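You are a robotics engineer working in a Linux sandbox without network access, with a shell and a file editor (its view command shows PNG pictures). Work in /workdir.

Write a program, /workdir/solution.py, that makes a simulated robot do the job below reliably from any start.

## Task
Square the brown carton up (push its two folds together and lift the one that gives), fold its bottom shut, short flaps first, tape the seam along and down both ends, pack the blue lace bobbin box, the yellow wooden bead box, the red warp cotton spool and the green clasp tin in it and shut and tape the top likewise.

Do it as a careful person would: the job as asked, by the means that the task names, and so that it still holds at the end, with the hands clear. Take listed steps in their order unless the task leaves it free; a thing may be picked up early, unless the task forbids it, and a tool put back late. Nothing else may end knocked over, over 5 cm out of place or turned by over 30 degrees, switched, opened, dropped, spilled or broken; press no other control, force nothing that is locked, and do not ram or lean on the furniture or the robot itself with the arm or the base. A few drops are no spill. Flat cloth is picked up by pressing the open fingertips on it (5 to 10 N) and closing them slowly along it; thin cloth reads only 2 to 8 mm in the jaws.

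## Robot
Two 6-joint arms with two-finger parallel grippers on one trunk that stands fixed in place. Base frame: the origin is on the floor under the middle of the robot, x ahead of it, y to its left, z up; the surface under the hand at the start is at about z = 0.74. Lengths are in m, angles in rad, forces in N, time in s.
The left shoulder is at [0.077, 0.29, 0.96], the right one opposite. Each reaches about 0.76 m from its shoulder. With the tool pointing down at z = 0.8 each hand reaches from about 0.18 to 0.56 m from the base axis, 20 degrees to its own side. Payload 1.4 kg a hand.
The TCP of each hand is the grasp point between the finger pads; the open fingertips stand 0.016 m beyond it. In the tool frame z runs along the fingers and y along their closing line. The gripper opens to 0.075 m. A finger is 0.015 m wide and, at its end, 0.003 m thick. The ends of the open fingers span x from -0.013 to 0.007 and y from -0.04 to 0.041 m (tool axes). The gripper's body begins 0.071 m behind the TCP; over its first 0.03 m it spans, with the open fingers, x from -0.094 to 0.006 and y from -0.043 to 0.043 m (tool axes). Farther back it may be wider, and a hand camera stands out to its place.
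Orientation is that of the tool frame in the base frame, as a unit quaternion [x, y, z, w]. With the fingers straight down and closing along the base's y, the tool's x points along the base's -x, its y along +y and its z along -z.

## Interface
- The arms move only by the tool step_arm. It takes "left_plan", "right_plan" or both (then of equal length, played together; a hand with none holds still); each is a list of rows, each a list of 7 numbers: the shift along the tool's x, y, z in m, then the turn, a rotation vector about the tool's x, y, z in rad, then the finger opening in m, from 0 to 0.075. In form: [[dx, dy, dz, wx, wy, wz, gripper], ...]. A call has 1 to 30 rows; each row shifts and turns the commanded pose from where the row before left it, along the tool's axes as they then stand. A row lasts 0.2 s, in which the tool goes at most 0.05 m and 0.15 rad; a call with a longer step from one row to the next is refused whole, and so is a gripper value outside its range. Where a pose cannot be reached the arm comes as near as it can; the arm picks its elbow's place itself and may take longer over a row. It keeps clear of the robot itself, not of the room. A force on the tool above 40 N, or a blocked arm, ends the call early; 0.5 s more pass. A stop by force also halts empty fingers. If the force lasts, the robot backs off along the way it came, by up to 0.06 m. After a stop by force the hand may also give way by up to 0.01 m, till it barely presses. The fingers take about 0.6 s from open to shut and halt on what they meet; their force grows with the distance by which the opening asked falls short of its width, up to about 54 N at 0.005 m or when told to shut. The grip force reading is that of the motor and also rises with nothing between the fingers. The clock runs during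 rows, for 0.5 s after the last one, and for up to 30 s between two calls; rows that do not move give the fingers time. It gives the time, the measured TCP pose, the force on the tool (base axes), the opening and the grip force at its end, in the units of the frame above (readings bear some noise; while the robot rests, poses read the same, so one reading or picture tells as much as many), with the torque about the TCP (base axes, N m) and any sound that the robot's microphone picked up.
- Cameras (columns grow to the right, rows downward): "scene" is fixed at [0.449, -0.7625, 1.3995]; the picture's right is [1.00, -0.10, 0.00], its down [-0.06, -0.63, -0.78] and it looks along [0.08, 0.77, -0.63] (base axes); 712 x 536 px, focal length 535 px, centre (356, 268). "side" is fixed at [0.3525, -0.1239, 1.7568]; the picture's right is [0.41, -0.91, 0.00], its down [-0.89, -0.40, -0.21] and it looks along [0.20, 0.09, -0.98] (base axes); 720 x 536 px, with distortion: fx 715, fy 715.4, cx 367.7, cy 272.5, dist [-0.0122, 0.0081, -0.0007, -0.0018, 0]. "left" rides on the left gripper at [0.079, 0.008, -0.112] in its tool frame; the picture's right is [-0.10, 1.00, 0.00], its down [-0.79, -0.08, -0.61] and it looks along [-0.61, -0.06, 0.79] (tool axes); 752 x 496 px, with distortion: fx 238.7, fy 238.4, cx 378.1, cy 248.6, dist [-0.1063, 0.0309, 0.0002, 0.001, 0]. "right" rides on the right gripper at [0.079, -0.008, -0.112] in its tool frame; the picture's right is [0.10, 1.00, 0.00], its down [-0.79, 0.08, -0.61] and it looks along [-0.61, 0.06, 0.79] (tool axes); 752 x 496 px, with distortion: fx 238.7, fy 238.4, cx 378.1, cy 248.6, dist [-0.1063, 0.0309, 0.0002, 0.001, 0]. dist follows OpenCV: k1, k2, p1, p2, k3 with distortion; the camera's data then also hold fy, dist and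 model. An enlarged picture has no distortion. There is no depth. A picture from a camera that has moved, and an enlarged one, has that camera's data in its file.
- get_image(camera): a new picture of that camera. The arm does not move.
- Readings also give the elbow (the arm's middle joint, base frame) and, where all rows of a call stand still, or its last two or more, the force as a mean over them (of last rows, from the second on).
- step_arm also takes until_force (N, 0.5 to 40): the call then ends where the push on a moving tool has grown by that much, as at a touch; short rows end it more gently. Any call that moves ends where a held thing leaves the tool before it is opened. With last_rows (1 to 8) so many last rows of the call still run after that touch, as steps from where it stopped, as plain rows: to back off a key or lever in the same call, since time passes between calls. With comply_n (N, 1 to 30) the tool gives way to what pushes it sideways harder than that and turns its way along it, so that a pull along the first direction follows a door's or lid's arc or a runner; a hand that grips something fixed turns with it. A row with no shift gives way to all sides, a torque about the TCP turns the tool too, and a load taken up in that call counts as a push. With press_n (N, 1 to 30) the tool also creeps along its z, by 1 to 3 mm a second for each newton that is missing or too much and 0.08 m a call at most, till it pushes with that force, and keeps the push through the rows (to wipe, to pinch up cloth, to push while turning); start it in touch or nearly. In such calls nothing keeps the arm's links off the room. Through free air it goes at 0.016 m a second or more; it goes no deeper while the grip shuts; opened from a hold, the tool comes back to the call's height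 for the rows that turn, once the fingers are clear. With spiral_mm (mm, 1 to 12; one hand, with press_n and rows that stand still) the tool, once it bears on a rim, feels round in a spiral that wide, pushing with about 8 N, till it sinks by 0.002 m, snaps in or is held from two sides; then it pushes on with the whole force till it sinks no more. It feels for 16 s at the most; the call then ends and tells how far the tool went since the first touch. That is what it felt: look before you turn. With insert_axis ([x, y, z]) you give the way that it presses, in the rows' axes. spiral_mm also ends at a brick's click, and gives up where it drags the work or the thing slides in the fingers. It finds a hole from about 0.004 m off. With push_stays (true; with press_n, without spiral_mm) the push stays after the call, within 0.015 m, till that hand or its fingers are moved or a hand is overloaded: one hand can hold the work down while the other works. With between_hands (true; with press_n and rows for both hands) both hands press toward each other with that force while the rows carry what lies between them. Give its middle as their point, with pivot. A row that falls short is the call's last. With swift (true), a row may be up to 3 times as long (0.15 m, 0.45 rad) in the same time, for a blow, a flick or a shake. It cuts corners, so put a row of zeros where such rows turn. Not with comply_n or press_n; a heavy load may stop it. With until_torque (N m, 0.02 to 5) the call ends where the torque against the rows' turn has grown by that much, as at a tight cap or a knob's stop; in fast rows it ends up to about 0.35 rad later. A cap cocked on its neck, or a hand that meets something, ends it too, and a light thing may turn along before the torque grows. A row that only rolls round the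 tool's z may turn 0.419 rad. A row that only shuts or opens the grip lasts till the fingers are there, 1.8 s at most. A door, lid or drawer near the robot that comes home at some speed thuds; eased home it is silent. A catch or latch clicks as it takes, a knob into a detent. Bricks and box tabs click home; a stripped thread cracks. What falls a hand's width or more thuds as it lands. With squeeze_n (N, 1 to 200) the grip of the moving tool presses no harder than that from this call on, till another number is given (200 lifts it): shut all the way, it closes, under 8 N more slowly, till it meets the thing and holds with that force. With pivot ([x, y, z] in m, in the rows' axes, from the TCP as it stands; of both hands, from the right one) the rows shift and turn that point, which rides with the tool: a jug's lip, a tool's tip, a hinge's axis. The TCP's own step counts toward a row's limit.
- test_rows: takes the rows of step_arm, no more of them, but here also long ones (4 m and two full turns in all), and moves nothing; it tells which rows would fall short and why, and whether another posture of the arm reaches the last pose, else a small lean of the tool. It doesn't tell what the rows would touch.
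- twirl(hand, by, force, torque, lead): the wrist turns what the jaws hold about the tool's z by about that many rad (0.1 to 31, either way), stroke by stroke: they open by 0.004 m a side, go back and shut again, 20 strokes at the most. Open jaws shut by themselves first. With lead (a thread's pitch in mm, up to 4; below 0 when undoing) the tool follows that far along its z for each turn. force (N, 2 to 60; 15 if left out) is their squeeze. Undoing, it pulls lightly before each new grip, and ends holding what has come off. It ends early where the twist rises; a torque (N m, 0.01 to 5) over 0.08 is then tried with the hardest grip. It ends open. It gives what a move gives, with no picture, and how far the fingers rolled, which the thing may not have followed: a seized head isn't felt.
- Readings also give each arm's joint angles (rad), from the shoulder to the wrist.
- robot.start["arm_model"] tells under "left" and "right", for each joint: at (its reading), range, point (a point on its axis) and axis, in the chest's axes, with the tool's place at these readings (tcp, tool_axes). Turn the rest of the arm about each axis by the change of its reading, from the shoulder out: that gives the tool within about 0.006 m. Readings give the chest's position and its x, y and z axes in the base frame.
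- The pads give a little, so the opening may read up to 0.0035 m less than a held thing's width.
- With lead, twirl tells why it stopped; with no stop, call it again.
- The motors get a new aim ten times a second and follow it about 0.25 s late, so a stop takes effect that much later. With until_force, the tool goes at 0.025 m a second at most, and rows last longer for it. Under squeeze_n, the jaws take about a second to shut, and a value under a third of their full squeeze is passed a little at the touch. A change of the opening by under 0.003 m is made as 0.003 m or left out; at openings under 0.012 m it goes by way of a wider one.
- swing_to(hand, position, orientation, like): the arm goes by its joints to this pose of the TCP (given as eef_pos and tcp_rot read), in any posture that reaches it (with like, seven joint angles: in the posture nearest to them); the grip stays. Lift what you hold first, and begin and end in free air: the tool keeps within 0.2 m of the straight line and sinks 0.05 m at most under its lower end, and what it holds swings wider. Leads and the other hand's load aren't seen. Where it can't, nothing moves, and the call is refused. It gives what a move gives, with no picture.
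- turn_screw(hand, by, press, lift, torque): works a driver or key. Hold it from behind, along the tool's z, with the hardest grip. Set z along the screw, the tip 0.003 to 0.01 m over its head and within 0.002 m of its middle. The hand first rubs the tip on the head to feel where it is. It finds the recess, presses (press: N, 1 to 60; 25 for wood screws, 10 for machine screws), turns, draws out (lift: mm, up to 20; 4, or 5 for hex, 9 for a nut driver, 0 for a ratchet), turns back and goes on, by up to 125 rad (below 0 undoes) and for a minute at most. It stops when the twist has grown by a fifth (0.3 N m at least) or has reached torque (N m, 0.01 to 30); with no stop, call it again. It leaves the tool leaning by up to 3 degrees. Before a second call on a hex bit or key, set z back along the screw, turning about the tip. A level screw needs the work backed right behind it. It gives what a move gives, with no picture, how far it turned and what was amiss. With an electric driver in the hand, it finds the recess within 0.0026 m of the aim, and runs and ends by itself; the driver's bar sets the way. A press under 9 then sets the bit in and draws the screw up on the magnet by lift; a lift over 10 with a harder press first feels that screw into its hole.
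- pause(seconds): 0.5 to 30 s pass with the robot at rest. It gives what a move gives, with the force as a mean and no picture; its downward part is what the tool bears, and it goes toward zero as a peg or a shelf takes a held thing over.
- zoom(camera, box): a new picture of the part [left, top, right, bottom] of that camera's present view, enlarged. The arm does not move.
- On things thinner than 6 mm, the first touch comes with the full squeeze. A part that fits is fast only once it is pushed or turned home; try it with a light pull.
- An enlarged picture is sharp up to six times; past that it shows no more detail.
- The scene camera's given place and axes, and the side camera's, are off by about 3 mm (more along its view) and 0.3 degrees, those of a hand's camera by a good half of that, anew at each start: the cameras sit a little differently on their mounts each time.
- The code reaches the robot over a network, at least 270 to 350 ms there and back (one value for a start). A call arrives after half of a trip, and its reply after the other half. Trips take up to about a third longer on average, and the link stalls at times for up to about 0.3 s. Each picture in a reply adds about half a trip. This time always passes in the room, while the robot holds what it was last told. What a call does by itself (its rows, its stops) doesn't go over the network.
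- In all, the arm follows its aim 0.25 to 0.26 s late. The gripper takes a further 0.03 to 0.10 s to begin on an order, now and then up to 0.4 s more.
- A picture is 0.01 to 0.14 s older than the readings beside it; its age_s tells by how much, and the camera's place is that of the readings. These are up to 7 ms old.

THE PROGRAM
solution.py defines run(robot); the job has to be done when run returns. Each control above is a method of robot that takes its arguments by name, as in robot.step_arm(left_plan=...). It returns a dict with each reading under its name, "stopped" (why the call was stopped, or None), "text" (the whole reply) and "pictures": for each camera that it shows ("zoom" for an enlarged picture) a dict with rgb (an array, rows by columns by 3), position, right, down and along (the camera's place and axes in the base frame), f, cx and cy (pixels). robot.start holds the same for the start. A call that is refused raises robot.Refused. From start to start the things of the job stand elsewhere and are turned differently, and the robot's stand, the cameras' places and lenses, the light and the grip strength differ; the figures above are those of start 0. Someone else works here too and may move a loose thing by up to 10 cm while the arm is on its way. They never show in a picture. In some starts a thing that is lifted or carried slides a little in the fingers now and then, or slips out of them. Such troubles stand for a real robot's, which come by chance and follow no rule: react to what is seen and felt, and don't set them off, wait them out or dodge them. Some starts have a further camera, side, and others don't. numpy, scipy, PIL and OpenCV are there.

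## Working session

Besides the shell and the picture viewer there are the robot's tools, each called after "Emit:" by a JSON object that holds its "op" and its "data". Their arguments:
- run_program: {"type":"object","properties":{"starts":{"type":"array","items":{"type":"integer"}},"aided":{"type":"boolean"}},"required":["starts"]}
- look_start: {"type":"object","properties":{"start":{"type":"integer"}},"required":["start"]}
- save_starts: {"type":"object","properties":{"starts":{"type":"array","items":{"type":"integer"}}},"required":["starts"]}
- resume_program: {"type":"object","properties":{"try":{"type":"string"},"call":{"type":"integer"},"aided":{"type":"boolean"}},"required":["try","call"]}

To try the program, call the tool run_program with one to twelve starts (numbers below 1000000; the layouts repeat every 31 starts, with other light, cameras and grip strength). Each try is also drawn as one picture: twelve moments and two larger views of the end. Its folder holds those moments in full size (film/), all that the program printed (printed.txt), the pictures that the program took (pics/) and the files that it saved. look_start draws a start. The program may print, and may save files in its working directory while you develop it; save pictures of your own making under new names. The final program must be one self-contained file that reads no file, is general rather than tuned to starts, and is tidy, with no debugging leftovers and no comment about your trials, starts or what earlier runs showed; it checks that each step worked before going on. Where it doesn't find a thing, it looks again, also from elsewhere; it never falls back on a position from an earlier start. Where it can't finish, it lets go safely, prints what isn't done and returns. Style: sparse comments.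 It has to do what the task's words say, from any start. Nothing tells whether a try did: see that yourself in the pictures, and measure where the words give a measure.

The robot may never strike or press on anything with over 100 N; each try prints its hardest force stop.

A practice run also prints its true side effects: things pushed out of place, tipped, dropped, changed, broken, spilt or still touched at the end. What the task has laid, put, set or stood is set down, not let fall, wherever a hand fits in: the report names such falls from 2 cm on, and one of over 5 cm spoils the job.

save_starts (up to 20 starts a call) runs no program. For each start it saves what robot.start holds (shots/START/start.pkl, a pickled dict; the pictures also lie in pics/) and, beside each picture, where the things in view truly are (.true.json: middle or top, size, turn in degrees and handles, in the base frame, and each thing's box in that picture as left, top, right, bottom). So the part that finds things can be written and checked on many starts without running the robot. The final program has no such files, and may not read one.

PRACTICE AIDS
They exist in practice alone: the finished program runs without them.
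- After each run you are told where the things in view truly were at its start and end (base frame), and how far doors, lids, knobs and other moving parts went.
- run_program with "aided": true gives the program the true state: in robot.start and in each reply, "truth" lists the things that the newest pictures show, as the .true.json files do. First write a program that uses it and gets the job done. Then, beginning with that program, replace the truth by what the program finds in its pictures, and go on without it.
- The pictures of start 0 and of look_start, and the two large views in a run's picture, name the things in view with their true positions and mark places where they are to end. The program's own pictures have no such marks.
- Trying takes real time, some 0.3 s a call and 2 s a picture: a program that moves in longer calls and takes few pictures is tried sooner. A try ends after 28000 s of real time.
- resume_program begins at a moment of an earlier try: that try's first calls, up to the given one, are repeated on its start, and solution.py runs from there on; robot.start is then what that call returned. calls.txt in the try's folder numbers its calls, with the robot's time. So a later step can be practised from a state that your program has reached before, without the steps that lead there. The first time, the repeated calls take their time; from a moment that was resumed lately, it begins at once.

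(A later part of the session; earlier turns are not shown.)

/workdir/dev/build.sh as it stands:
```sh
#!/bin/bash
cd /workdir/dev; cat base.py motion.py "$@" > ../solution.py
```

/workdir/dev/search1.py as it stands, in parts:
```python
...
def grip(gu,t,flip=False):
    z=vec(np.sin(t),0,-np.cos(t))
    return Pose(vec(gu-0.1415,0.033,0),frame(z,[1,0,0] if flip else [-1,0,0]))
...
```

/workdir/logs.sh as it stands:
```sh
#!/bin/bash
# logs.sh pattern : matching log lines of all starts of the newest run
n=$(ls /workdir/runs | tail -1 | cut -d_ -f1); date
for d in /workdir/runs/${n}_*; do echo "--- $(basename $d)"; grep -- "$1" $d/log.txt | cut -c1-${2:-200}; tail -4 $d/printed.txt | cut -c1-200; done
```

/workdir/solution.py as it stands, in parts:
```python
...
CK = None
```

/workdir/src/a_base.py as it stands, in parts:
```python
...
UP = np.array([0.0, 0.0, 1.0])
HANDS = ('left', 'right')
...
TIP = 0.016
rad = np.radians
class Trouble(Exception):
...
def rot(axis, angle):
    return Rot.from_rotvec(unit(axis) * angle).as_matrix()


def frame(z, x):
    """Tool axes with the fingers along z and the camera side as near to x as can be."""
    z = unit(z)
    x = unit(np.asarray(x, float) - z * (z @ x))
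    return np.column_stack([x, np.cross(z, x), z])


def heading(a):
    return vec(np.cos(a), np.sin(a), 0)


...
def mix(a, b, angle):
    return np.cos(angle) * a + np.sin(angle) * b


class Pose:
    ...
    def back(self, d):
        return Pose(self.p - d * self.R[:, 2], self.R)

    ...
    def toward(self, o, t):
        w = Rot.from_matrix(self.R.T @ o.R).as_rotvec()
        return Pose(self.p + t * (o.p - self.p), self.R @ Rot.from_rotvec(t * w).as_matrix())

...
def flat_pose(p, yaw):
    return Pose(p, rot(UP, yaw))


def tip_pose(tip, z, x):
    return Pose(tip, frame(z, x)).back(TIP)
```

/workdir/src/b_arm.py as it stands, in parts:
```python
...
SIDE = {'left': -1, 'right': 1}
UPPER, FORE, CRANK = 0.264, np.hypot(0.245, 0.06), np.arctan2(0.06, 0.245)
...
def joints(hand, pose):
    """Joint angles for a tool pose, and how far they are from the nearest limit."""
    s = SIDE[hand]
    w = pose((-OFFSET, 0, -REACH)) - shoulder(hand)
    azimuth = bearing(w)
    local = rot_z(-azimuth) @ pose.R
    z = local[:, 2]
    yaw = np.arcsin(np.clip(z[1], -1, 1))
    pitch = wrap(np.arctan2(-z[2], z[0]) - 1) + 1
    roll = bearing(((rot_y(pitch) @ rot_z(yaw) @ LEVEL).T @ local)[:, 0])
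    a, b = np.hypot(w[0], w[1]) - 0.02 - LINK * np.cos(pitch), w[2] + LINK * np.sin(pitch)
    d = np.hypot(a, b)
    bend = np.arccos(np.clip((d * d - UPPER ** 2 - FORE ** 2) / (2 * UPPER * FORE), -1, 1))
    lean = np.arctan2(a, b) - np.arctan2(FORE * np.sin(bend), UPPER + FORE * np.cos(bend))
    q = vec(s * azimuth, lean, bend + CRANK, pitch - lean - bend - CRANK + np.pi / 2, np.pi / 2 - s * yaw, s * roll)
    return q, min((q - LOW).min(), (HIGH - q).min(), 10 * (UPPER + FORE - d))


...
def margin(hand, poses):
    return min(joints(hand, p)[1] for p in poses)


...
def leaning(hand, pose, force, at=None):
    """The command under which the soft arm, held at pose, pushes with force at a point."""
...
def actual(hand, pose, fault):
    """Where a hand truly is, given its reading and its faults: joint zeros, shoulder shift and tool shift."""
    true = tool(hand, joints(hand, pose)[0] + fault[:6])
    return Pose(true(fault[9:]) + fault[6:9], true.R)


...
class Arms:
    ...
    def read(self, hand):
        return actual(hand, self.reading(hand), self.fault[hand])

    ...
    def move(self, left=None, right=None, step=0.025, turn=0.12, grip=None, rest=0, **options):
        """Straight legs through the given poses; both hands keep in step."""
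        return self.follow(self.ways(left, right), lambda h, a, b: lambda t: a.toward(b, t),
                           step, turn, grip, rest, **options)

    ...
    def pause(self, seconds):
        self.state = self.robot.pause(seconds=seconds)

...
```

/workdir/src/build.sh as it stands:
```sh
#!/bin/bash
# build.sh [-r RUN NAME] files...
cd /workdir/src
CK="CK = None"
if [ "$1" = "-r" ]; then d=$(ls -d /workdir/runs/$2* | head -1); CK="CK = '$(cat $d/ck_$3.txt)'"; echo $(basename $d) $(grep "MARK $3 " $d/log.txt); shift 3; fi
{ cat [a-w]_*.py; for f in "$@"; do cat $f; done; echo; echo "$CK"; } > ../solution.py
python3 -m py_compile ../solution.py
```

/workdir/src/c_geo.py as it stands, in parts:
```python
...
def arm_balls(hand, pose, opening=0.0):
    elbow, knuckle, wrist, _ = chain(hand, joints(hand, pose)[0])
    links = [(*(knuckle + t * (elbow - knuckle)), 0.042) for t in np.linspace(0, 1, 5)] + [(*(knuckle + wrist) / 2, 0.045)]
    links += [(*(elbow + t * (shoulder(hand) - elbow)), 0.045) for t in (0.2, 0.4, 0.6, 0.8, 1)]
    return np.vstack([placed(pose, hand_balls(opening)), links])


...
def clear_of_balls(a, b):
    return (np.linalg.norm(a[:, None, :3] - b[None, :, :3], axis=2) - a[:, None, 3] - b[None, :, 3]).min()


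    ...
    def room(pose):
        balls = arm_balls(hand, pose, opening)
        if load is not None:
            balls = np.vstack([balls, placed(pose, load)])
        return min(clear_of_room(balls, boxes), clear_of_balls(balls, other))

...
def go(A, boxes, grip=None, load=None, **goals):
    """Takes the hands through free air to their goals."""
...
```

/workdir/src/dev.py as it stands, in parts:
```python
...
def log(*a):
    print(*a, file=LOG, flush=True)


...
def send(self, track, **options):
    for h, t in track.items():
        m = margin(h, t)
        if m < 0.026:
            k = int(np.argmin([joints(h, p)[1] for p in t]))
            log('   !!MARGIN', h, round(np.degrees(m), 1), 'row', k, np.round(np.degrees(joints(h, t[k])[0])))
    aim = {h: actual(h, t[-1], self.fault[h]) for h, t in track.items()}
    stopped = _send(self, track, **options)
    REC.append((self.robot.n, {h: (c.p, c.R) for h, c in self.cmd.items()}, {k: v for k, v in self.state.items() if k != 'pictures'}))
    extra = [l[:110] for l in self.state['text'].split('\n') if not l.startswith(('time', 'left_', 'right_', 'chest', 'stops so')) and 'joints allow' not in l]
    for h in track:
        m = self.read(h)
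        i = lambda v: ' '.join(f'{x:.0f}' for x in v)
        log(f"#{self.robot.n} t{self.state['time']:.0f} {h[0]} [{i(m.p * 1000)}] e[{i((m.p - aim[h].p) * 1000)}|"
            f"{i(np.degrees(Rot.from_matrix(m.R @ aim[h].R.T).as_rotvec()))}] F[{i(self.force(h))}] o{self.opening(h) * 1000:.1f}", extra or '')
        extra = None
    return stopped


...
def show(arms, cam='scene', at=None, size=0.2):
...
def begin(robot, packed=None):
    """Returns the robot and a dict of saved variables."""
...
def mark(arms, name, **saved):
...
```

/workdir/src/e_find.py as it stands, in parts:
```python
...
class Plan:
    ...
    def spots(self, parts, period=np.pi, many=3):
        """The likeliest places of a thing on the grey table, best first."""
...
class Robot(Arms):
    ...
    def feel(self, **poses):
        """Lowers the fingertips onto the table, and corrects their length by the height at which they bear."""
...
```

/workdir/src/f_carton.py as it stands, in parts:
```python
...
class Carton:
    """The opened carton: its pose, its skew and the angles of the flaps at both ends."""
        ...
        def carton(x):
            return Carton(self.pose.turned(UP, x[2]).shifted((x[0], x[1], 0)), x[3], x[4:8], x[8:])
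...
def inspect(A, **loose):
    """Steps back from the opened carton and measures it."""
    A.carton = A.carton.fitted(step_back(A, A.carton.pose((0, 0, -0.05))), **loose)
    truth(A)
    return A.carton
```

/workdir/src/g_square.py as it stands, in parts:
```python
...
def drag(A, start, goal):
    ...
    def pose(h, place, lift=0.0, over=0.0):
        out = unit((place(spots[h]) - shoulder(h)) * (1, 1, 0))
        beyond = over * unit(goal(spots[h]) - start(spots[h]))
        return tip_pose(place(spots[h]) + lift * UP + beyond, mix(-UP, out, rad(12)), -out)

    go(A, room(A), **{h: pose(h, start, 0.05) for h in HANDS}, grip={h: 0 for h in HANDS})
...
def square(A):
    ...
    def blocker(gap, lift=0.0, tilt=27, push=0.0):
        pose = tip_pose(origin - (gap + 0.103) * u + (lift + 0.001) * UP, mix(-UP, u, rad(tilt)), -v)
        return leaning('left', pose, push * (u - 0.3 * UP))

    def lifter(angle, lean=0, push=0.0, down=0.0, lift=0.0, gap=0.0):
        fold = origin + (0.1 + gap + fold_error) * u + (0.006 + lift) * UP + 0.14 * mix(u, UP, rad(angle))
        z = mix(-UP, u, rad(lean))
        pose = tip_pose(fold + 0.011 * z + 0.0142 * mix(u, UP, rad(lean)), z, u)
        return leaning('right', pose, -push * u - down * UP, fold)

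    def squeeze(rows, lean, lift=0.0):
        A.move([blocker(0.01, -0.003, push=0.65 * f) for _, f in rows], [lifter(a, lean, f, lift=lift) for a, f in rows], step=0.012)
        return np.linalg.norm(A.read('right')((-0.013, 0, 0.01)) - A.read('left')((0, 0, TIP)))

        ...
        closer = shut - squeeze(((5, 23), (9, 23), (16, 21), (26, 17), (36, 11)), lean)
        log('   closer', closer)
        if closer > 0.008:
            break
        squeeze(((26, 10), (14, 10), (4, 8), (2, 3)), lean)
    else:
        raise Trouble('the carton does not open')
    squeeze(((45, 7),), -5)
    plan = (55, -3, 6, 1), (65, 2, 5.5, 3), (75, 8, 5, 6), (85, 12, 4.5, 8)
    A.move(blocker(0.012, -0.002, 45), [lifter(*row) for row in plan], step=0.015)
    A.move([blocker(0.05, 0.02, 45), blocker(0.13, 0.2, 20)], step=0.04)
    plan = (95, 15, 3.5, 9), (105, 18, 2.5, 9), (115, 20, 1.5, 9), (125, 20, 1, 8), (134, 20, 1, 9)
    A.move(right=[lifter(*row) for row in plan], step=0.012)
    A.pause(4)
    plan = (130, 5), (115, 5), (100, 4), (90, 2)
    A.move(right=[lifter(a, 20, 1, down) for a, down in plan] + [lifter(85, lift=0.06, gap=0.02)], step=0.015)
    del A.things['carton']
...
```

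Emit:
{"op": "run_program", "data": {"starts": [24,28,6,16], "aided": true}}

```text
start 24: the program ran to its end; ended at 131 s after 68 calls; force stops 0; side effects: none; picture: runs/048_start24/film.png
truly, at the start (base frame, m): brown carton middle [0.395, -0.1, 0.741], turned -90.0 degrees; blue lace bobbin box middle [0.352, 0.221, 0.754], turned -176.0 degrees; brown carton inside top [0.35, -0.1, 0.813], turned -90.0 degrees; yellow wooden bead box middle [0.601, 0.135, 0.758], turned -154.0 degrees; red warp cotton spool middle [0.259, 0.109, 0.761], turned -59.0 degrees; green clasp tin middle [0.489, 0.201, 0.757], turned -168.0 degrees; brown carton left bottom flap middle [0.313, -0.07, 0.747], turned to 0.0 degrees (shut 90.0, open 0.0); brown carton front bottom flap middle [0.31, -0.1, 0.741], turned to 0.0 degrees (shut 90.0, open 0.0); brown carton left wall middle [0.395, -0.07, 0.747], turned to 2.0 degrees (shut 90.0, open 0.0); brown carton back bottom flap middle [0.309, -0.24, 0.75], turned to 0.0 degrees (shut 90.0, open 0.0); brown carton back wall middle [0.395, -0.24, 0.75], turned to 178.0 degrees (shut 90.0, open 0.0); brown carton left top flap middle [0.477, -0.07, 0.747], turned to 0.0 degrees (shut 90.0, open 0.0); brown carton front top flap middle [0.48, -0.1, 0.741], turned to 0.0 degrees (shut 90.0, open 0.0); brown carton back top flap middle [0.48, -0.24, 0.75], turned to 0.0 degrees (shut 90.0, open 0.0); red tape gun middle [0.414, -0.486, 0.769], turned 10.0 degrees; door lever middle [0.089, 0.522, 1.021], turned to -0.0 degrees (shut 0.0, open 40.0)
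truly, at the end (base frame, m): brown carton middle [0.369, -0.155, 0.86], turned -66.0 degrees; blue lace bobbin box middle [0.352, 0.221, 0.754], turned -176.0 degrees; brown carton inside top [0.434, -0.125, 0.905], turned -66.0 degrees; yellow wooden bead box middle [0.601, 0.135, 0.758], turned -154.0 degrees; red warp cotton spool middle [0.259, 0.109, 0.761], turned -59.0 degrees; green clasp tin middle [0.489, 0.201, 0.757], turned -168.0 degrees; brown carton front bottom flap middle [0.37, -0.155, 0.946], turned to 1.1 degrees (shut 90.0, open 0.0); brown carton left bottom flap middle [0.394, -0.036, 0.942], turned to 0.0 degrees (shut 90.0, open 0.0); brown carton right bottom flap middle [0.477, -0.221, 0.942], turned to -0.0 degrees (shut 90.0, open 0.0); brown carton left wall middle [0.394, -0.036, 0.86], turned to 87.3 degrees (shut 90.0, open 0.0); brown carton back bottom flap middle [0.501, -0.102, 0.946], turned to 1.0 degrees (shut 90.0, open 0.0); brown carton right wall middle [0.477, -0.221, 0.86], turned to 87.3 degrees (shut 90.0, open 0.0); brown carton left top flap middle [0.394, -0.036, 0.778], turned to 0.0 degrees (shut 90.0, open 0.0); brown carton back wall middle [0.502, -0.102, 0.86], turned to 92.7 degrees (shut 90.0, open 0.0); brown carton front top flap middle [0.37, -0.154, 0.775], turned to 1.6 degrees (shut 90.0, open 0.0); brown carton right top flap middle [0.477, -0.221, 0.778], turned to -0.0 degrees (shut 90.0, open 0.0)
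truly, parts that move: brown carton left bottom flap turns from 90 (shut) to 0 (open) degrees: 0 at the start, 0 to 0 on the way, 0 at the end; brown carton front bottom flap turns from 90 (shut) to 0 (open) degrees: 0 at the start, 0 to 1.1 on the way, 1.1 at the end; brown carton left wall turns from 90 (shut) to 0 (open) degrees: 2 at the start, 2 to 135 on the way, 87.3 at the end; brown carton back bottom flap turns from 90 (shut) to 0 (open) degrees: 0 at the start, -30.5 to 8.2 on the way, 1 at the end; brown carton back wall turns from 90 (shut) to 0 (open) degrees: 178 at the start, 45 to 178 on the way, 92.7 at the end; brown carton left top flap turns from 90 (shut) to 0 (open) degrees: 0 at the start, 0 to 0 on the way, 0 at the end; brown carton front top flap turns from 90 (shut) to 0 (open) degrees: 0 at the start, 0 to 2 on the way, 1.6 at the end; brown carton back top flap turns from 90 (shut) to 0 (open) degrees: 0 at the start, 0 to 0 on the way, 0 at the end

start 28: the program crashed; ended at 157 s after 60 calls; force stops 1, the hardest at 42 N; side effects: carton is still touched; carton back is still touched; picture: runs/048_start28/film.png
truly, at the start (base frame, m): blue lace bobbin box middle [0.377, 0.17, 0.754], turned -75.0 degrees; brown carton inside top [0.447, -0.054, 0.813], turned -80.0 degrees; yellow wooden bead box middle [0.61, 0.326, 0.758], turned -130.0 degrees; red warp cotton spool middle [0.459, 0.118, 0.761], turned 93.0 degrees; green clasp tin middle [0.378, 0.304, 0.757], turned 79.0 degrees; brown carton front bottom flap middle [0.407, -0.061, 0.741], turned to 0.0 degrees (shut 90.0, open 0.0); brown carton left bottom flap middle [0.405, -0.03, 0.747], turned to 0.0 degrees (shut 90.0, open 0.0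); brown carton back bottom flap middle [0.43, -0.198, 0.75], turned to 0.0 degrees (shut 90.0, open 0.0); brown carton left wall middle [0.486, -0.017, 0.747], turned to 2.0 degrees (shut 90.0, open 0.0); brown carton back wall middle [0.515, -0.184, 0.75], turned to 178.0 degrees (shut 90.0, open 0.0); brown carton left top flap middle [0.567, -0.003, 0.747], turned to 0.0 degrees (shut 90.0, open 0.0); brown carton front top flap middle [0.575, -0.032, 0.741], turned to 0.0 degrees (shut 90.0, open 0.0); brown carton back top flap middle [0.599, -0.17, 0.75], turned to 0.0 degrees (shut 90.0, open 0.0); red tape gun middle [0.512, -0.419, 0.769], turned -11.0 degrees
truly, at the end (base frame, m): brown carton middle [0.467, -0.085, 0.745], turned -90.0 degrees; blue lace bobbin box middle [0.377, 0.17, 0.754], turned -75.0 degrees; brown carton inside top [0.423, -0.087, 0.817], turned -90.0 degrees; yellow wooden bead box middle [0.61, 0.326, 0.758], turned -130.0 degrees; red warp cotton spool middle [0.459, 0.118, 0.761], turned 93.0 degrees; green clasp tin middle [0.378, 0.304, 0.757], turned 79.0 degrees; brown carton left wall middle [0.467, -0.055, 0.752], turned to 2.1 degrees (shut 90.0, open 0.0); brown carton right wall middle [0.468, -0.255, 0.741], turned to 2.1 degrees (shut 90.0, open 0.0); brown carton back wall middle [0.468, -0.225, 0.748], turned to 177.9 degrees (shut 90.0, open 0.0); brown carton left bottom flap middle [0.385, -0.055, 0.752], turned to -0.0 degrees (shut 90.0, open 0.0); brown carton right bottom flap middle [0.386, -0.255, 0.742], turned to 0.1 degrees (shut 90.0, open 0.0); red tape gun middle [0.512, -0.419, 0.769], turned -11.0 degrees; brown carton left top flap middle [0.549, -0.054, 0.752], turned to 0.0 degrees (shut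 90.0, open 0.0); brown carton right top flap middle [0.55, -0.254, 0.742], turned to 0.1 degrees (shut 90.0, open 0.0); brown carton front bottom flap middle [0.382, -0.085, 0.745], turned to 0.5 degrees (shut 90.0, open 0.0); brown carton back bottom flap middle [0.383, -0.225, 0.748], turned to 0.0 degrees (shut 90.0, open 0.0)
truly, parts that move: brown carton front bottom flap turns from 90 (shut) to 0 (open) degrees: 0 at the start, 0 to 0.5 on the way, 0.5 at the end; brown carton left bottom flap turns from 90 (shut) to 0 (open) degrees: 0 at the start, -0.1 to 0 on the way, -0 at the end; brown carton back bottom flap turns from 90 (shut) to 0 (open) degrees: 0 at the start, 0 to 0 on the way, 0 at the end; brown carton left wall turns from 90 (shut) to 0 (open) degrees: 2 at the start, 2 to 34.1 on the way, 2.1 at the end; brown carton back wall turns from 90 (shut) to 0 (open) degrees: 178 at the start, 145.9 to 178 on the way, 177.9 at the end; brown carton left top flap turns from 90 (shut) to 0 (open) degrees: 0 at the start, 0 to 0 on the way, 0 at the end; brown carton front top flap turns from 90 (shut) to 0 (open) degrees: 0 at the start, 0 to 0.1 on the way, 0.1 at the end; brown carton back top flap turns from 90 (shut) to 0 (open) degrees: 0 at the start, 0 to 0 on the way, 0 at the end
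Traceback (most recent call last):
  File "solution.py", line 1186, in run
    square(A)
    ~~~~~~^^^
  File "solution.py", line 986, in square
    raise Trouble('the carton does not open')
<run_path>.Trouble: the carton does not open

start 6: the program crashed; ended at 111 s after 55 calls; force stops 0; side effects: carton is still touched; carton back is still touched; picture: runs/048_start6/film.png
truly, at the start (base frame, m): blue lace bobbin box middle [0.372, 0.214, 0.754], turned 80.0 degrees; brown carton inside top [0.4, -0.05, 0.813], turned -90.0 degrees; yellow wooden bead box middle [0.634, 0.239, 0.758], turned 33.0 degrees; red warp cotton spool middle [0.583, 0.091, 0.761], turned 24.0 degrees; green clasp tin middle [0.465, 0.113, 0.757], turned -9.0 degrees; brown carton back bottom flap middle [0.359, -0.19, 0.75], turned to 0.0 degrees (shut 90.0, open 0.0); brown carton front bottom flap middle [0.36, -0.05, 0.741], turned to 0.0 degrees (shut 90.0, open 0.0); brown carton left bottom flap middle [0.363, -0.02, 0.747], turned to 0.0 degrees (shut 90.0, open 0.0); brown carton right bottom flap middle [0.363, -0.22, 0.744], turned to -0.0 degrees (shut 90.0, open 0.0); brown carton back wall middle [0.445, -0.19, 0.75], turned to 178.0 degrees (shut 90.0, open 0.0); brown carton left wall middle [0.445, -0.02, 0.747], turned to 2.0 degrees (shut 90.0, open 0.0); brown carton right wall middle [0.445, -0.22, 0.744], turned to 2.0 degrees (shut 90.0, open 0.0); brown carton back top flap middle [0.53, -0.19, 0.75], turned to 0.0 degrees (shut 90.0, open 0.0); brown carton front top flap middle [0.53, -0.05, 0.741], turned to 0.0 degrees (shut 90.0, open 0.0); brown carton left top flap middle [0.527, -0.02, 0.747], turned to 0.0 degrees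 (shut 90.0, open 0.0); brown carton right top flap middle [0.527, -0.22, 0.744], turned to -0.0 degrees (shut 90.0, open 0.0)
truly, at the end (base frame, m): brown carton middle [0.447, -0.076, 0.745], turned -85.0 degrees; blue lace bobbin box middle [0.372, 0.214, 0.754], turned 80.0 degrees; brown carton inside top [0.403, -0.082, 0.817], turned -85.0 degrees; yellow wooden bead box middle [0.634, 0.239, 0.758], turned 33.0 degrees; red warp cotton spool middle [0.583, 0.091, 0.761], turned 24.0 degrees; green clasp tin middle [0.465, 0.113, 0.757], turned -9.0 degrees; brown carton left wall middle [0.445, -0.046, 0.752], turned to 2.2 degrees (shut 90.0, open 0.0); brown carton right wall middle [0.461, -0.246, 0.741], turned to 2.2 degrees (shut 90.0, open 0.0); red tape gun middle [0.464, -0.436, 0.769], turned 10.0 degrees; brown carton back wall middle [0.458, -0.216, 0.749], turned to 177.8 degrees (shut 90.0, open 0.0); brown carton left bottom flap middle [0.363, -0.053, 0.752], turned to 0.0 degrees (shut 90.0, open 0.0); brown carton left top flap middle [0.526, -0.04, 0.752], turned to 0.0 degrees (shut 90.0, open 0.0); brown carton right bottom flap middle [0.379, -0.252, 0.742], turned to 0.1 degrees (shut 90.0, open 0.0); brown carton right top flap middle [0.542, -0.239, 0.742], turned to 0.0 degrees (shut 90.0, open 0.0); brown carton front bottom flap middle [0.362, -0.083, 0.746], turned to 0.4 degrees (shut 90.0, open 0.0); brown carton front top flap middle [0.532, -0.069, 0.745], turned to 0.2 degrees (shut 90.0, open 0.0)
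truly, parts that move: brown carton back bottom flap turns from 90 (shut) to 0 (open) degrees: 0 at the start, 0 to 0 on the way, 0 at the end; brown carton front bottom flap turns from 90 (shut) to 0 (open) degrees: 0 at the start, 0 to 0.8 on the way, 0.4 at the end; brown carton left bottom flap turns from 90 (shut) to 0 (open) degrees: 0 at the start, 0 to 0 on the way, 0 at the end; brown carton right bottom flap turns from 90 (shut) to 0 (open) degrees: -0 at the start, -0 to 0.1 on the way, 0.1 at the end; brown carton back wall turns from 90 (shut) to 0 (open) degrees: 178 at the start, 146.2 to 178 on the way, 177.8 at the end; brown carton left wall turns from 90 (shut) to 0 (open) degrees: 2 at the start, 2 to 33.8 on the way, 2.2 at the end; brown carton right wall turns from 90 (shut) to 0 (open) degrees: 2 at the start, 2 to 33.8 on the way, 2.2 at the end; brown carton back top flap turns from 90 (shut) to 0 (open) degrees: 0 at the start, 0 to 0 on the way, 0 at the end
Traceback (most recent call last):
  File "solution.py", line 1186, in run
    square(A)
    ~~~~~~^^^
  File "solution.py", line 986, in square
    raise Trouble('the carton does not open')
<run_path>.Trouble: the carton does not open

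start 16: the program ran to its end; ended at 144 s after 74 calls; force stops 0; side effects: none; picture: runs/048_start16/film.png
truly, at the start (base frame, m): blue lace bobbin box middle [0.455, 0.167, 0.754], turned -130.0 degrees; brown carton inside top [0.469, -0.103, 0.813], turned -94.0 degrees; yellow wooden bead box middle [0.603, 0.169, 0.758], turned -123.0 degrees; red warp cotton spool middle [0.616, 0.296, 0.761], turned 109.0 degrees; green clasp tin middle [0.603, 0.075, 0.757], turned -155.0 degrees; brown carton front bottom flap middle [0.429, -0.1, 0.741], turned to 0.0 degrees (shut 90.0, open 0.0); brown carton left bottom flap middle [0.434, -0.07, 0.747], turned to 0.0 degrees (shut 90.0, open 0.0); brown carton back bottom flap middle [0.419, -0.239, 0.75], turned to 0.0 degrees (shut 90.0, open 0.0); brown carton right bottom flap middle [0.42, -0.269, 0.744], turned to -0.0 degrees (shut 90.0, open 0.0); brown carton left wall middle [0.516, -0.076, 0.747], turned to 2.0 degrees (shut 90.0, open 0.0); brown carton back wall middle [0.504, -0.245, 0.75], turned to 178.0 degrees (shut 90.0, open 0.0); brown carton right wall middle [0.502, -0.276, 0.744], turned to 2.0 degrees (shut 90.0, open 0.0); brown carton left top flap middle [0.598, -0.082, 0.747], turned to 0.0 degrees (shut 90.0, open 0.0); brown carton front top flap middle [0.599, -0.112, 0.741], turned to 0.0 degrees (shut 90.0, open 0.0); brown carton back top flap middle [0.589, -0.252, 0.75], turned to 0.0 degrees (shut 90.0, open 0.0); brown carton right top flap middle [0.583, -0.281, 0.744], turned to -0.0 degrees (shut 90.0, open 0.0)
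truly, at the end (base frame, m): brown carton middle [0.474, -0.119, 0.741], turned -90.0 degrees; blue lace bobbin box middle [0.455, 0.167, 0.754], turned -130.0 degrees; brown carton inside top [0.43, -0.12, 0.813], turned -90.0 degrees; yellow wooden bead box middle [0.603, 0.169, 0.758], turned -123.0 degrees; red warp cotton spool middle [0.616, 0.296, 0.761], turned 109.0 degrees; green clasp tin middle [0.603, 0.075, 0.757], turned -155.0 degrees; brown carton back bottom flap middle [0.39, -0.26, 0.75], turned to -0.0 degrees (shut 90.0, open 0.0); brown carton right bottom flap middle [0.393, -0.29, 0.744], turned to 0.3 degrees (shut 90.0, open 0.0); brown carton front bottom flap middle [0.389, -0.12, 0.742], turned to 0.4 degrees (shut 90.0, open 0.0); brown carton left bottom flap middle [0.392, -0.09, 0.747], turned to -0.0 degrees (shut 90.0, open 0.0); brown carton back wall middle [0.475, -0.259, 0.75], turned to 178.0 degrees (shut 90.0, open 0.0); brown carton left wall middle [0.474, -0.089, 0.747], turned to 2.0 degrees (shut 90.0, open 0.0); brown carton right wall middle [0.475, -0.29, 0.744], turned to 2.0 degrees (shut 90.0, open 0.0); brown carton left top flap middle [0.556, -0.089, 0.747], turned to 0.0 degrees (shut 90.0, open 0.0); brown carton back top flap middle [0.561, -0.259, 0.75], turned to 0.1 degrees (shut 90.0, open 0.0); brown carton right top flap middle [0.557, -0.289, 0.744], turned to 0.3 degrees (shut 90.0, open 0.0)
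truly, parts that move: brown carton front bottom flap turns from 90 (shut) to 0 (open) degrees: 0 at the start, 0 to 0.4 on the way, 0.4 at the end; brown carton left bottom flap turns from 90 (shut) to 0 (open) degrees: 0 at the start, 0 to 0 on the way, -0 at the end; brown carton back bottom flap turns from 90 (shut) to 0 (open) degrees: 0 at the start, 0 to 0 on the way, -0 at the end; brown carton right bottom flap turns from 90 (shut) to 0 (open) degrees: -0 at the start, -0 to 0.3 on the way, 0.3 at the end; brown carton left wall turns from 90 (shut) to 0 (open) degrees: 2 at the start, 2 to 2 on the way, 2 at the end; brown carton back wall turns from 90 (shut) to 0 (open) degrees: 178 at the start, 178 to 178 on the way, 178 at the end; brown carton right wall turns from 90 (shut) to 0 (open) degrees: 2 at the start, 2 to 2 on the way, 2 at the end; brown carton left top flap turns from 90 (shut) to 0 (open) degrees: 0 at the start, 0 to 0 on the way, 0 at the end
```

```bash
cd /workdir; ./logs.sh 'longer\|closer\|felt\| flat \|   carton\|TRUE\|flap\|stopped\|!!r\|reach' 190
```

```text
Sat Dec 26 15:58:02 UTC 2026
--- 048_start16
   flat [ 0.4742 -0.1737  0.0202] 0.5825890267493756
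== MARK flat call 31
   longer left 0.001813087984100545
   longer right -0.0006667067527289516
   felt -0.018431210711622636
   closer -0.003869212086123952
   closer -0.004616685622197025
   closer 0.054616422864116
   carton [ 0.4215 -0.1115  0.8115] [ 0.  8.  1. -0. -0. -0.  0.  1.  1. -0.] 0.19 [0.0016 0.0023 0.0088] [('left', 65, 150), ('right', 4, 131), ('scene', 21, 177), ('side', 29, 161)]
   TRUE  [ 0.4745 -0.1895  0.7455] 0 bb=-0 bt=0 bw=178 fb=0 ft=0 lb=-0 lt=0 lw=2 rb=0 rt=0 rw=2
   flap 0.0
   carton [ 0.4524 -0.1166  0.91  ] [19. -1.  8. -0. -0. -0.  0.  1.  1. -0.] 0.06 [0.0015 0.0024 0.0157] [('left', 0, 114), ('right', 6, 143), ('scene', 19, 164), ('side', 8, 125)]
   TRUE  [ 0.4745 -0.1895  0.7455] 0 bb=-0 bt=0 bw=178 fb=0 ft=0 lb=-0 lt=0 lw=2 rb=0 rt=0 rw=2
--- 048_start24
   flat [ 0.4443 -0.171   0.0478] 0.7532217833909715
== MARK flat call 31
   longer left 0.001160070991754457
   longer right -0.007865585544305498
   felt -0.021171678225839187
   closer 0.010340945305077065
   carton [ 0.3888 -0.0856  0.8115] [ 2. -0. -2. -1. -2. -1. -3. -1. -2. -1.] 0.75 [0.0013 0.0012 0.0039] [('left', 148, 184), ('right', 99, 157), ('scene', 143, 171), ('side', 104, 144)]
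   TRUE  [ 0.4385 -0.0865  0.813 ] 3 bb=0 bt=0 bw=90 fb=0 ft=0 lb=0 lt=0 lw=90 rb=-0 rt=-0 rw=90
   flap 0.0021
   carton [ 0.4369 -0.1245  0.91  ] [24. -2. -0.  0.  0. -2. -1.  0. -1. -1.] 0.76 [0.0013 0.0012 0.0046] [('left', 109, 119), ('right', 87, 151), ('scene', 111, 143), ('side', 120, 138)]
   TRUE  [ 0.4355 -0.1285  0.86  ] 24 bb=1 bt=0 bw=93 fb=1 ft=2 lb=0 lt=0 lw=87 rb=-0 rt=-0 rw=87
--- 048_start28
#21 t48 l [453 13 766] e[3 -2 45|-0 -1 0] F[-1 1 15] o0.4 ['stopped in row 6 (left hand): the force on the tool passed its limit at 42 N (the readings are from after the ']
#30 t102 l [421 -51 793] e[0 -8 17|-1 -1 -1] F[-1 0 1] o0.0 ["left hand out of reach, approached as far as the arm can: row 3 (row 3: the arm can't take that pose from this"]
   flat [ 0.462  -0.1655  0.0111] 0.7452398374095534
== MARK flat call 38
   !!route right 1 0.004 [-0.004  0.262]
   longer left 0.0027494349628677454
   longer right -0.0007645058857742582
   felt -0.018190752558562458
   closer -0.0037245131448356283
   closer -0.003276443921807093
   closer 0.0076977176730803065
   closer 0.007528944038531438
    ~~~~~~^^^
  File "solution.py", line 986, in square
    raise Trouble('the carton does not open')
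<run_path>.Trouble: the carton does not open
--- 048_start6
   flat [ 0.4498 -0.1597  0.0774] 0.7369210572605076
== MARK flat call 32
   !!route right 1 0.004 [0.006 0.262]
   longer left 0.005405624932947037
   longer right -0.005423869455193242
   felt -0.02118142913768005
   closer -0.002909669308917562
   closer -0.0027826395535752724
   closer 0.005552296837347703
   closer 0.006604316172475921
    ~~~~~~^^^
  File "solution.py", line 986, in square
    raise Trouble('the carton does not open')
<run_path>.Trouble: the carton does not open
```

```bash
cd /workdir; grep -v 'spots\|find' runs/048_start28/log.txt | sed -n '13,28p' | cut -c1-250; grep -A34 felt runs/048_start16/log.txt | cut -c1-110
```

```text
#17 t30 l [371 31 914] e[1 0 1|-0 -0 0] F[-4 3 -1] o75.1 
#17 t30 r [355 -289 912] e[1 -1 -1|-0 1 0] F[2 -3 0] o75.1 
   arm right [ 0.5007 -0.113   0.1705 -0.0004  0.0058 -0.0002 -0.0128 -0.0137  0.0212 -0.0022 -0.0019  0.0031  0.0009  0.0008 -0.0011] 0.7571885885416576
   arm left [ 0.5014 -0.1137  0.1715  0.0032  0.0002  0.0023 -0.0182  0.014  -0.0064 -0.0051  0.0044  0.003   0.0031  0.0007 -0.001 ] 0.7527929682044929
   all [-0.0012  0.0083 -0.0023 -0.0173  0.0161 -0.0096 -0.0056  0.0019  0.0037  0.004   0.0008 -0.0035] [-0.0009  0.0062 -0.0007 -0.0146 -0.0131  0.0202 -0.0017 -0.0022  0.0028  0.0007  0.0008 -0.0004] 0.78 [0.8  0.82 0.75 0.65 0.8  0.77 0.78 0.72 0
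   !!MARGIN left 1.5 row 19 [36. 75. 25. 72. 89.  4.]
#20 t46 l [455 12 769] e[0 1 2|0 -0 0] F[1 -1 2] o0.0 
#20 t46 r [506 -208 814] e[1 1 -0|0 -0 -0] F[-6 -1 1] o0.0 
   !!MARGIN left 1.5 row 4 [36. 85. 25. 76. 89.  0.]
#21 t48 l [453 13 766] e[3 -2 45|-0 -1 0] F[-1 1 15] o0.4 ['stopped in row 6 (left hand): the force on the tool passed its limit at 42 N (the readings are from after the ']
#21 t48 r [503 -208 798] e[-2 1 31|0 0 -0] F[4 0 -2] o0.0 
   !!MARGIN left 1.5 row 1 [36. 80. 25. 75. 89.  1.]
#22 t55 l [450 15 769] e[24 -18 43|-4 -6 0] F[2 -3 12] o0.2 
#22 t55 r [510 -206 766] e[7 2 -23|0 0 -0] F[-4 -1 10] o0.0 
   !!MARGIN left 1.5 row 16 [36. 85. 25. 76. 89.  1.]
#23 t62 l [441 20 767] e[7 -7 44|-2 -1 0] F[1 -1 9] o0.2 
   felt -0.018431210711622636
#38 t72 l [469 18 756] e[-1 -1 4|-1 1 -0] F[1 1 3] o0.0 
#38 t72 r [476 -346 757] e[-1 -0 1|-1 0 -0] F[2 1 6] o45.1 
#39 t74 l [468 15 757] e[-3 27 -8|7 1 -0] F[-6 16 7] o0.0 
#39 t74 r [477 -334 757] e[2 -55 2|-16 -1 -1] F[5 -19 -2] o45.1 
#40 t76 l [468 17 756] e[-2 16 -3|4 1 -0] F[1 10 8] o0.0 
#40 t76 r [479 -325 835] e[2 -45 6|-12 -1 -1] F[-1 -16 2] o45.1 
   closer -0.003869212086123952
#41 t80 l [469 18 756] e[-2 6 2|1 0 -0] F[3 3 5] o0.0 
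#41 t80 r [477 -339 757] e[0 -8 3|-3 -0 -0] F[3 -2 6] o45.1 
#42 t81 l [470 20 756] e[-0 1 3|-0 1 0] F[-4 1 2] o0.0 
#42 t81 r [479 -346 758] e[1 -0 2|0 0 0] F[-2 -1 0] o45.1 
#43 t83 l [468 15 757] e[-3 27 -8|7 1 -0] F[5 12 8] o0.0 
#43 t83 r [478 -332 758] e[2 -52 4|-15 -1 -1] F[0 -19 -0] o45.1 
#44 t86 l [468 17 756] e[-2 16 -3|4 1 -0] F[1 10 7] o0.0 
#44 t86 r [479 -323 837] e[2 -43 8|-12 -1 -0] F[1 -16 2] o45.1 
   closer -0.004616685622197025
#45 t89 l [469 18 755] e[-1 6 2|1 0 -0] F[-5 5 3] o0.0 
#45 t89 r [477 -335 761] e[-1 -4 7|-1 0 -0] F[-3 -1 12] o45.1 
#46 t90 l [470 19 756] e[-0 0 4|-0 0 -0] F[-2 2 3] o0.0 
#46 t90 r [477 -341 760] e[-1 5 6|2 -0 -1] F[2 2 12] o45.1 
#47 t93 l [469 15 757] e[-2 27 -8|7 1 0] F[-5 14 5] o0.0 
#47 t93 r [477 -330 760] e[3 -51 1|-14 -0 -0] F[2 -18 9] o45.1 
#48 t95 l [470 1 758] e[-1 -0 -1|-0 0 0] F[-2 -0 -1] o0.0 
#48 t95 r [473 -280 829] e[-3 0 -2|0 0 -0] F[-2 0 -2] o45.1 
   closer 0.054616422864116
#49 t96 l [472 6 757] e[1 -1 1|-0 -0 0] F[2 -1 0] o0.0 
#49 t96 r [476 -276 845] e[-0 1 -2|0 0 0] F[4 0 -0] o45.1 
#50 t99 l [472 19 754] e[2 -3 4|-1 0 -0] F[3 -2 -0] o0.0 
#50 t99 r [474 -190 880] e[1 1 -1|0 0 0] F[-6 -2 -1] o45.1 
#51 t101 l [469 134 962] e[1 -1 6|-0 -0 0] F[-6 -0 -1] o0.0 
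#52 t104 r [471 -88 844] e[-0 1 1|0 -0 0] F[-6 -6 -0] o45.1 
#54 t113 r [475 -233 950] e[-0 -2 -1|-0 0 -0] F[-3 -1 -1] o45.1 
#55 t116 l [375 108 992] e[0 2 1|0 0 0] F[3 -1 1] o74.6 
#55 t116 r [341 -180 1004] e[0 -1 1|-0 0 -0] F[2 0 2] o74.9 
```

```bash
cd /workdir/src; python3 - <<'E'
s=open('b_arm.py').read()
s=s.replace("""    bend = np.arccos(np.clip((d * d - UPPER ** 2 - FORE ** 2) / (2 * UPPER * FORE), -1, 1))
""","""    bend = np.arccos(np.clip((d * d - UPPER ** 2 - FORE ** 2) / (2 * UPPER * FORE), -1, 0.98))
""").replace("10 * (UPPER + FORE - d))","8 * (UPPER + FORE - 0.008 - d))")
open('b_arm.py','w').write(s)
s=open('g_square.py').read()
a=s.index("    def squeeze(rows"); b=s.index("    plan = (55, -3, 6, 1)")
s=s[:a]+'''    def squeeze(*rows):
        A.move([blocker(0.01, -0.003, push=0.65 * f) for _, _, f in rows], [lifter(*row) for row in rows], step=0.012, turn=0.05)
        return np.linalg.norm(A.read('right')((-0.013, 0, 0.01)) - A.read('left')((0, 0, TIP)))

    go(A, room(A), left=blocker(0.012, 0.05), right=lifter(2, lift=0.05, gap=0.012), grip={'left': 0, 'right': 0.045})
    A.feel(left=blocker(0.012), right=lifter(2, gap=0.012))
    for lean in -10, -14, -7:
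        A.move(blocker(0.012, -0.003), lifter(2, lean, gap=0.012, lift=0.003))
        A.move(right=lifter(2, lean, gap=-0.038 - fold_error, lift=0.003), step=0.008, rest=1)
        fold_error += (A.read('right').p - lifter(2, lean).p) @ u
        shut = squeeze((2, lean, 7), (2, lean, 15), (3, lean, 20))
        closer = shut - squeeze((7, lean, 23), (7, lean - 6, 23), (8, lean + 4, 23), (16, lean, 21), (26, lean, 17), (36, lean, 11))
        log('   closer', fold_error, closer)
        if 0.002 < closer < 0.03:
            break
        if closer > 0.03:
            raise Trouble('the fold slipped from the finger')
        squeeze((26, lean, 10), (14, lean, 10), (4, lean, 8), (3, lean, 0))
        A.move(blocker(0.022, 0.002), lifter(2, lean, gap=0.02, lift=0.01), step=0.012)
    else:
        raise Trouble('the carton does not open')
    squeeze((45, -5, 7))
'''+s[b:]
s=s.replace('''        return tip_pose(place(spots[h]) + lift * UP + beyond, mix(-UP, out, rad(12)), -out)
''','''        return tip_pose(place(spots[h]) + lift * UP + beyond, mix(-UP, out, leans[h]), -out)

    leans = {h: rad(10) for h in HANDS}
    for h in HANDS:
        while leans[h] < rad(40) and margin(h, [pose(h, p, lift) for p in (start, goal) for lift in (0, 0.06)]) < rad(8):
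            leans[h] += rad(4)
''')
open('g_square.py','w').write(s)
s=open('dev.py').read()
s=s.replace("    aim = {h: actual(","""    n = max(map(len, track.values()))
    at = lambda h, k: actual(h, track[h][k], self.fault[h]) if h in track else self.cmd[h]
    apart = min((clear_of_balls(*[arm_balls(h, at(h, k), self.grip[h]) for h in HANDS]), k) for k in range(n))
    if apart[0] < 0.015:
        log('   !!APART', round(apart[0], 3), 'row', apart[1], 'of', n, 'call', self.robot.n + 1)
    aim = {h: actual(""")
s=s.replace("'row', k, np.round","'call', self.robot.n + 1, 'row', k, np.round")
open('dev.py','w').write(s)
E
cat > h_fold.py <<'E'


# ---------------------------------------------------------------- folding the flaps

def short_pose(box, hand, angle, gap=0.003, push=0.0, arm=0.043, opening=0.065):
    """The inner fingertip behind a short flap at that angle; the outer finger hangs outside the end wall."""
    s = -SIDE[hand]
    R = frame((np.tan(rad(30)), -s * np.tan(rad(20)), -1), -heading(rad(-10 * s)))
    flap = Pose((0, s * 0.1015, -0.003), rot((1, 0, 0), s * rad(angle)))
    tip = flap((0.015, s * gap, arm))
    pose = box * Pose(tip + s * R[:, 1] * opening / 2, R).back(TIP)
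    return leaning(hand, pose, (box * flap).R @ (0, -s * push, 0), box(tip))


def fold_short(A, goal):
    """Creases each short flap against its end wall, and with both in the fingers brings the carton to the goal."""
    box = A.carton.pose
    at = lambda h, *a, **k: short_pose(box, h, *a, **k)
    shut = lambda h, place: short_pose(place, h, 157, 0.0015, opening=0.021)
    plan = (0, 0), (10, 2.5), (20, 4.2), (30, 3.8), (45, 3.5), (60, 3.2), (75, 3.2), (90, 3.3), (115, 3.5)
    against = [max(0, f * np.cos(rad(a))) for a, f in plan]
    go(A, room(A), left=at('left', 0, 0.03), right=at('right', 0, 0.03, arm=-0.012), grip={h: 0.065 for h in HANDS})
    A.move([at('left', a, push=f) for a, f in plan], [at('right', 0, push=f, arm=-0.012) for f in against], step=0.01)
    A.move(shut('left', box), at('right', 0, 0.02), grip={'left': 0.021}, step=0.02, rest=1)
    A.move([leaning('left', shut('left', box), -f * box.R[:, 1]) for f in against], [at('right', a, push=f) for a, f in plan], step=0.01)
    A.move(right=shut('right', box), grip={'right': 0.021}, step=0.02, rest=1)
    show(A, at=box.p, size=0.25)
    A.move(*[[shut(h, box.toward(goal, k / 4)) for k in range(5)] for h in HANDS], step=0.01, rest=8)
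    show(A, at=box.p, size=0.25)
    box = goal
    A.move(*[[at(h, a) for a in (115, 90, 70)] + [at(h, 70).back(0.05)] for h in HANDS], grip={h: 0.065 for h in HANDS}, step=0.02)
    A.carton = Carton(goal, A.carton.skew, (*A.carton.upper[:2], rad(95), rad(95)), A.carton.lower)


def long_pose(box, hand, angle, gap=0.004, push=0.0, arm=0.053, aside=0.0):
    """The shut fingertips behind a long flap at that angle: the left hand has the far flap, the right hand the near one."""
    s = -SIDE[hand]
    inward, across, roll = rad({'left': (40, -55, 160), 'right': (40, 20, 75)}[hand])
    flap = Pose((s * 0.0715, 0, 0), rot((0, 1, 0), -s * rad(angle)))
    pose = box * tip_pose(flap((s * gap, 0.02, arm)), (-s * np.tan(inward), np.tan(across), -1), heading(roll))
    return leaning(hand, pose, (box * flap).R @ (-s * push, 0, 0) - s * aside * box.R[:, 0])


def fold_long(A):
    box = A.carton.pose
    at = lambda h, *a, **k: long_pose(box, h, *a, **k)
    plan = (0, 0), (10, 3.5), (20, 6), (30, 5.5), (45, 5), (60, 4.5), (75, 4.5), (90, 7)
    against = [f * np.cos(rad(a)) for a, f in plan]
    go(A, room(A), left=at('left', 0, 0.03, arm=0), right=at('right', 0, 0.03), grip={h: 0 for h in HANDS})
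    A.move([at('left', 0, push=f, arm=-0.006) for f in against], [at('right', a, push=f) for a, f in plan], step=0.01)
    show(A, at=box.p, size=0.25)
    A.move([at('left', 0, 0.02, arm=0), at('left', 0, 0.02)], at('right', 90, push=9, arm=0.045), step=0.02)
    A.move([at('left', a, push=f) for a, f in plan], [at('right', 90, push=9, arm=0.045, aside=0.6 * f) for f in against], step=0.01)
    show(A, at=box.p, size=0.25)
    A.pause(2)
    A.move(*[[at(h, a) for a in (90, 65, 40)] + [at(h, 30, 0.03)] for h in HANDS], step=0.015)
    A.carton.upper[:2] = rad(51)
E
cat > x_t.py <<'E'
TAPING = flat_pose((0.43, -0.145, 0.91), rad(42))
def run(robot):
    A, S = begin(robot, CK)
    fold_short(A, TAPING)
    inspect(A)
    mark(A, 'short')
    fold_long(A)
    inspect(A, loose=(0.15, 0.15, 0.02, 0.02))
    mark(A, 'long')
E
./build.sh -r 048_start24 standing dev.py x_t.py && python3 fake.py 24 | tail -18
```

```text
048_start24 == MARK standing call 68
   !!route right 2 -0.005 [0.023 0.256]
== MARK short call 83
== MARK long call 97
#97 t51 r [291 -228 1051] e[-0 -0 -0|0 0 -0] F[0 -1 -0] o75.0 ['']
```

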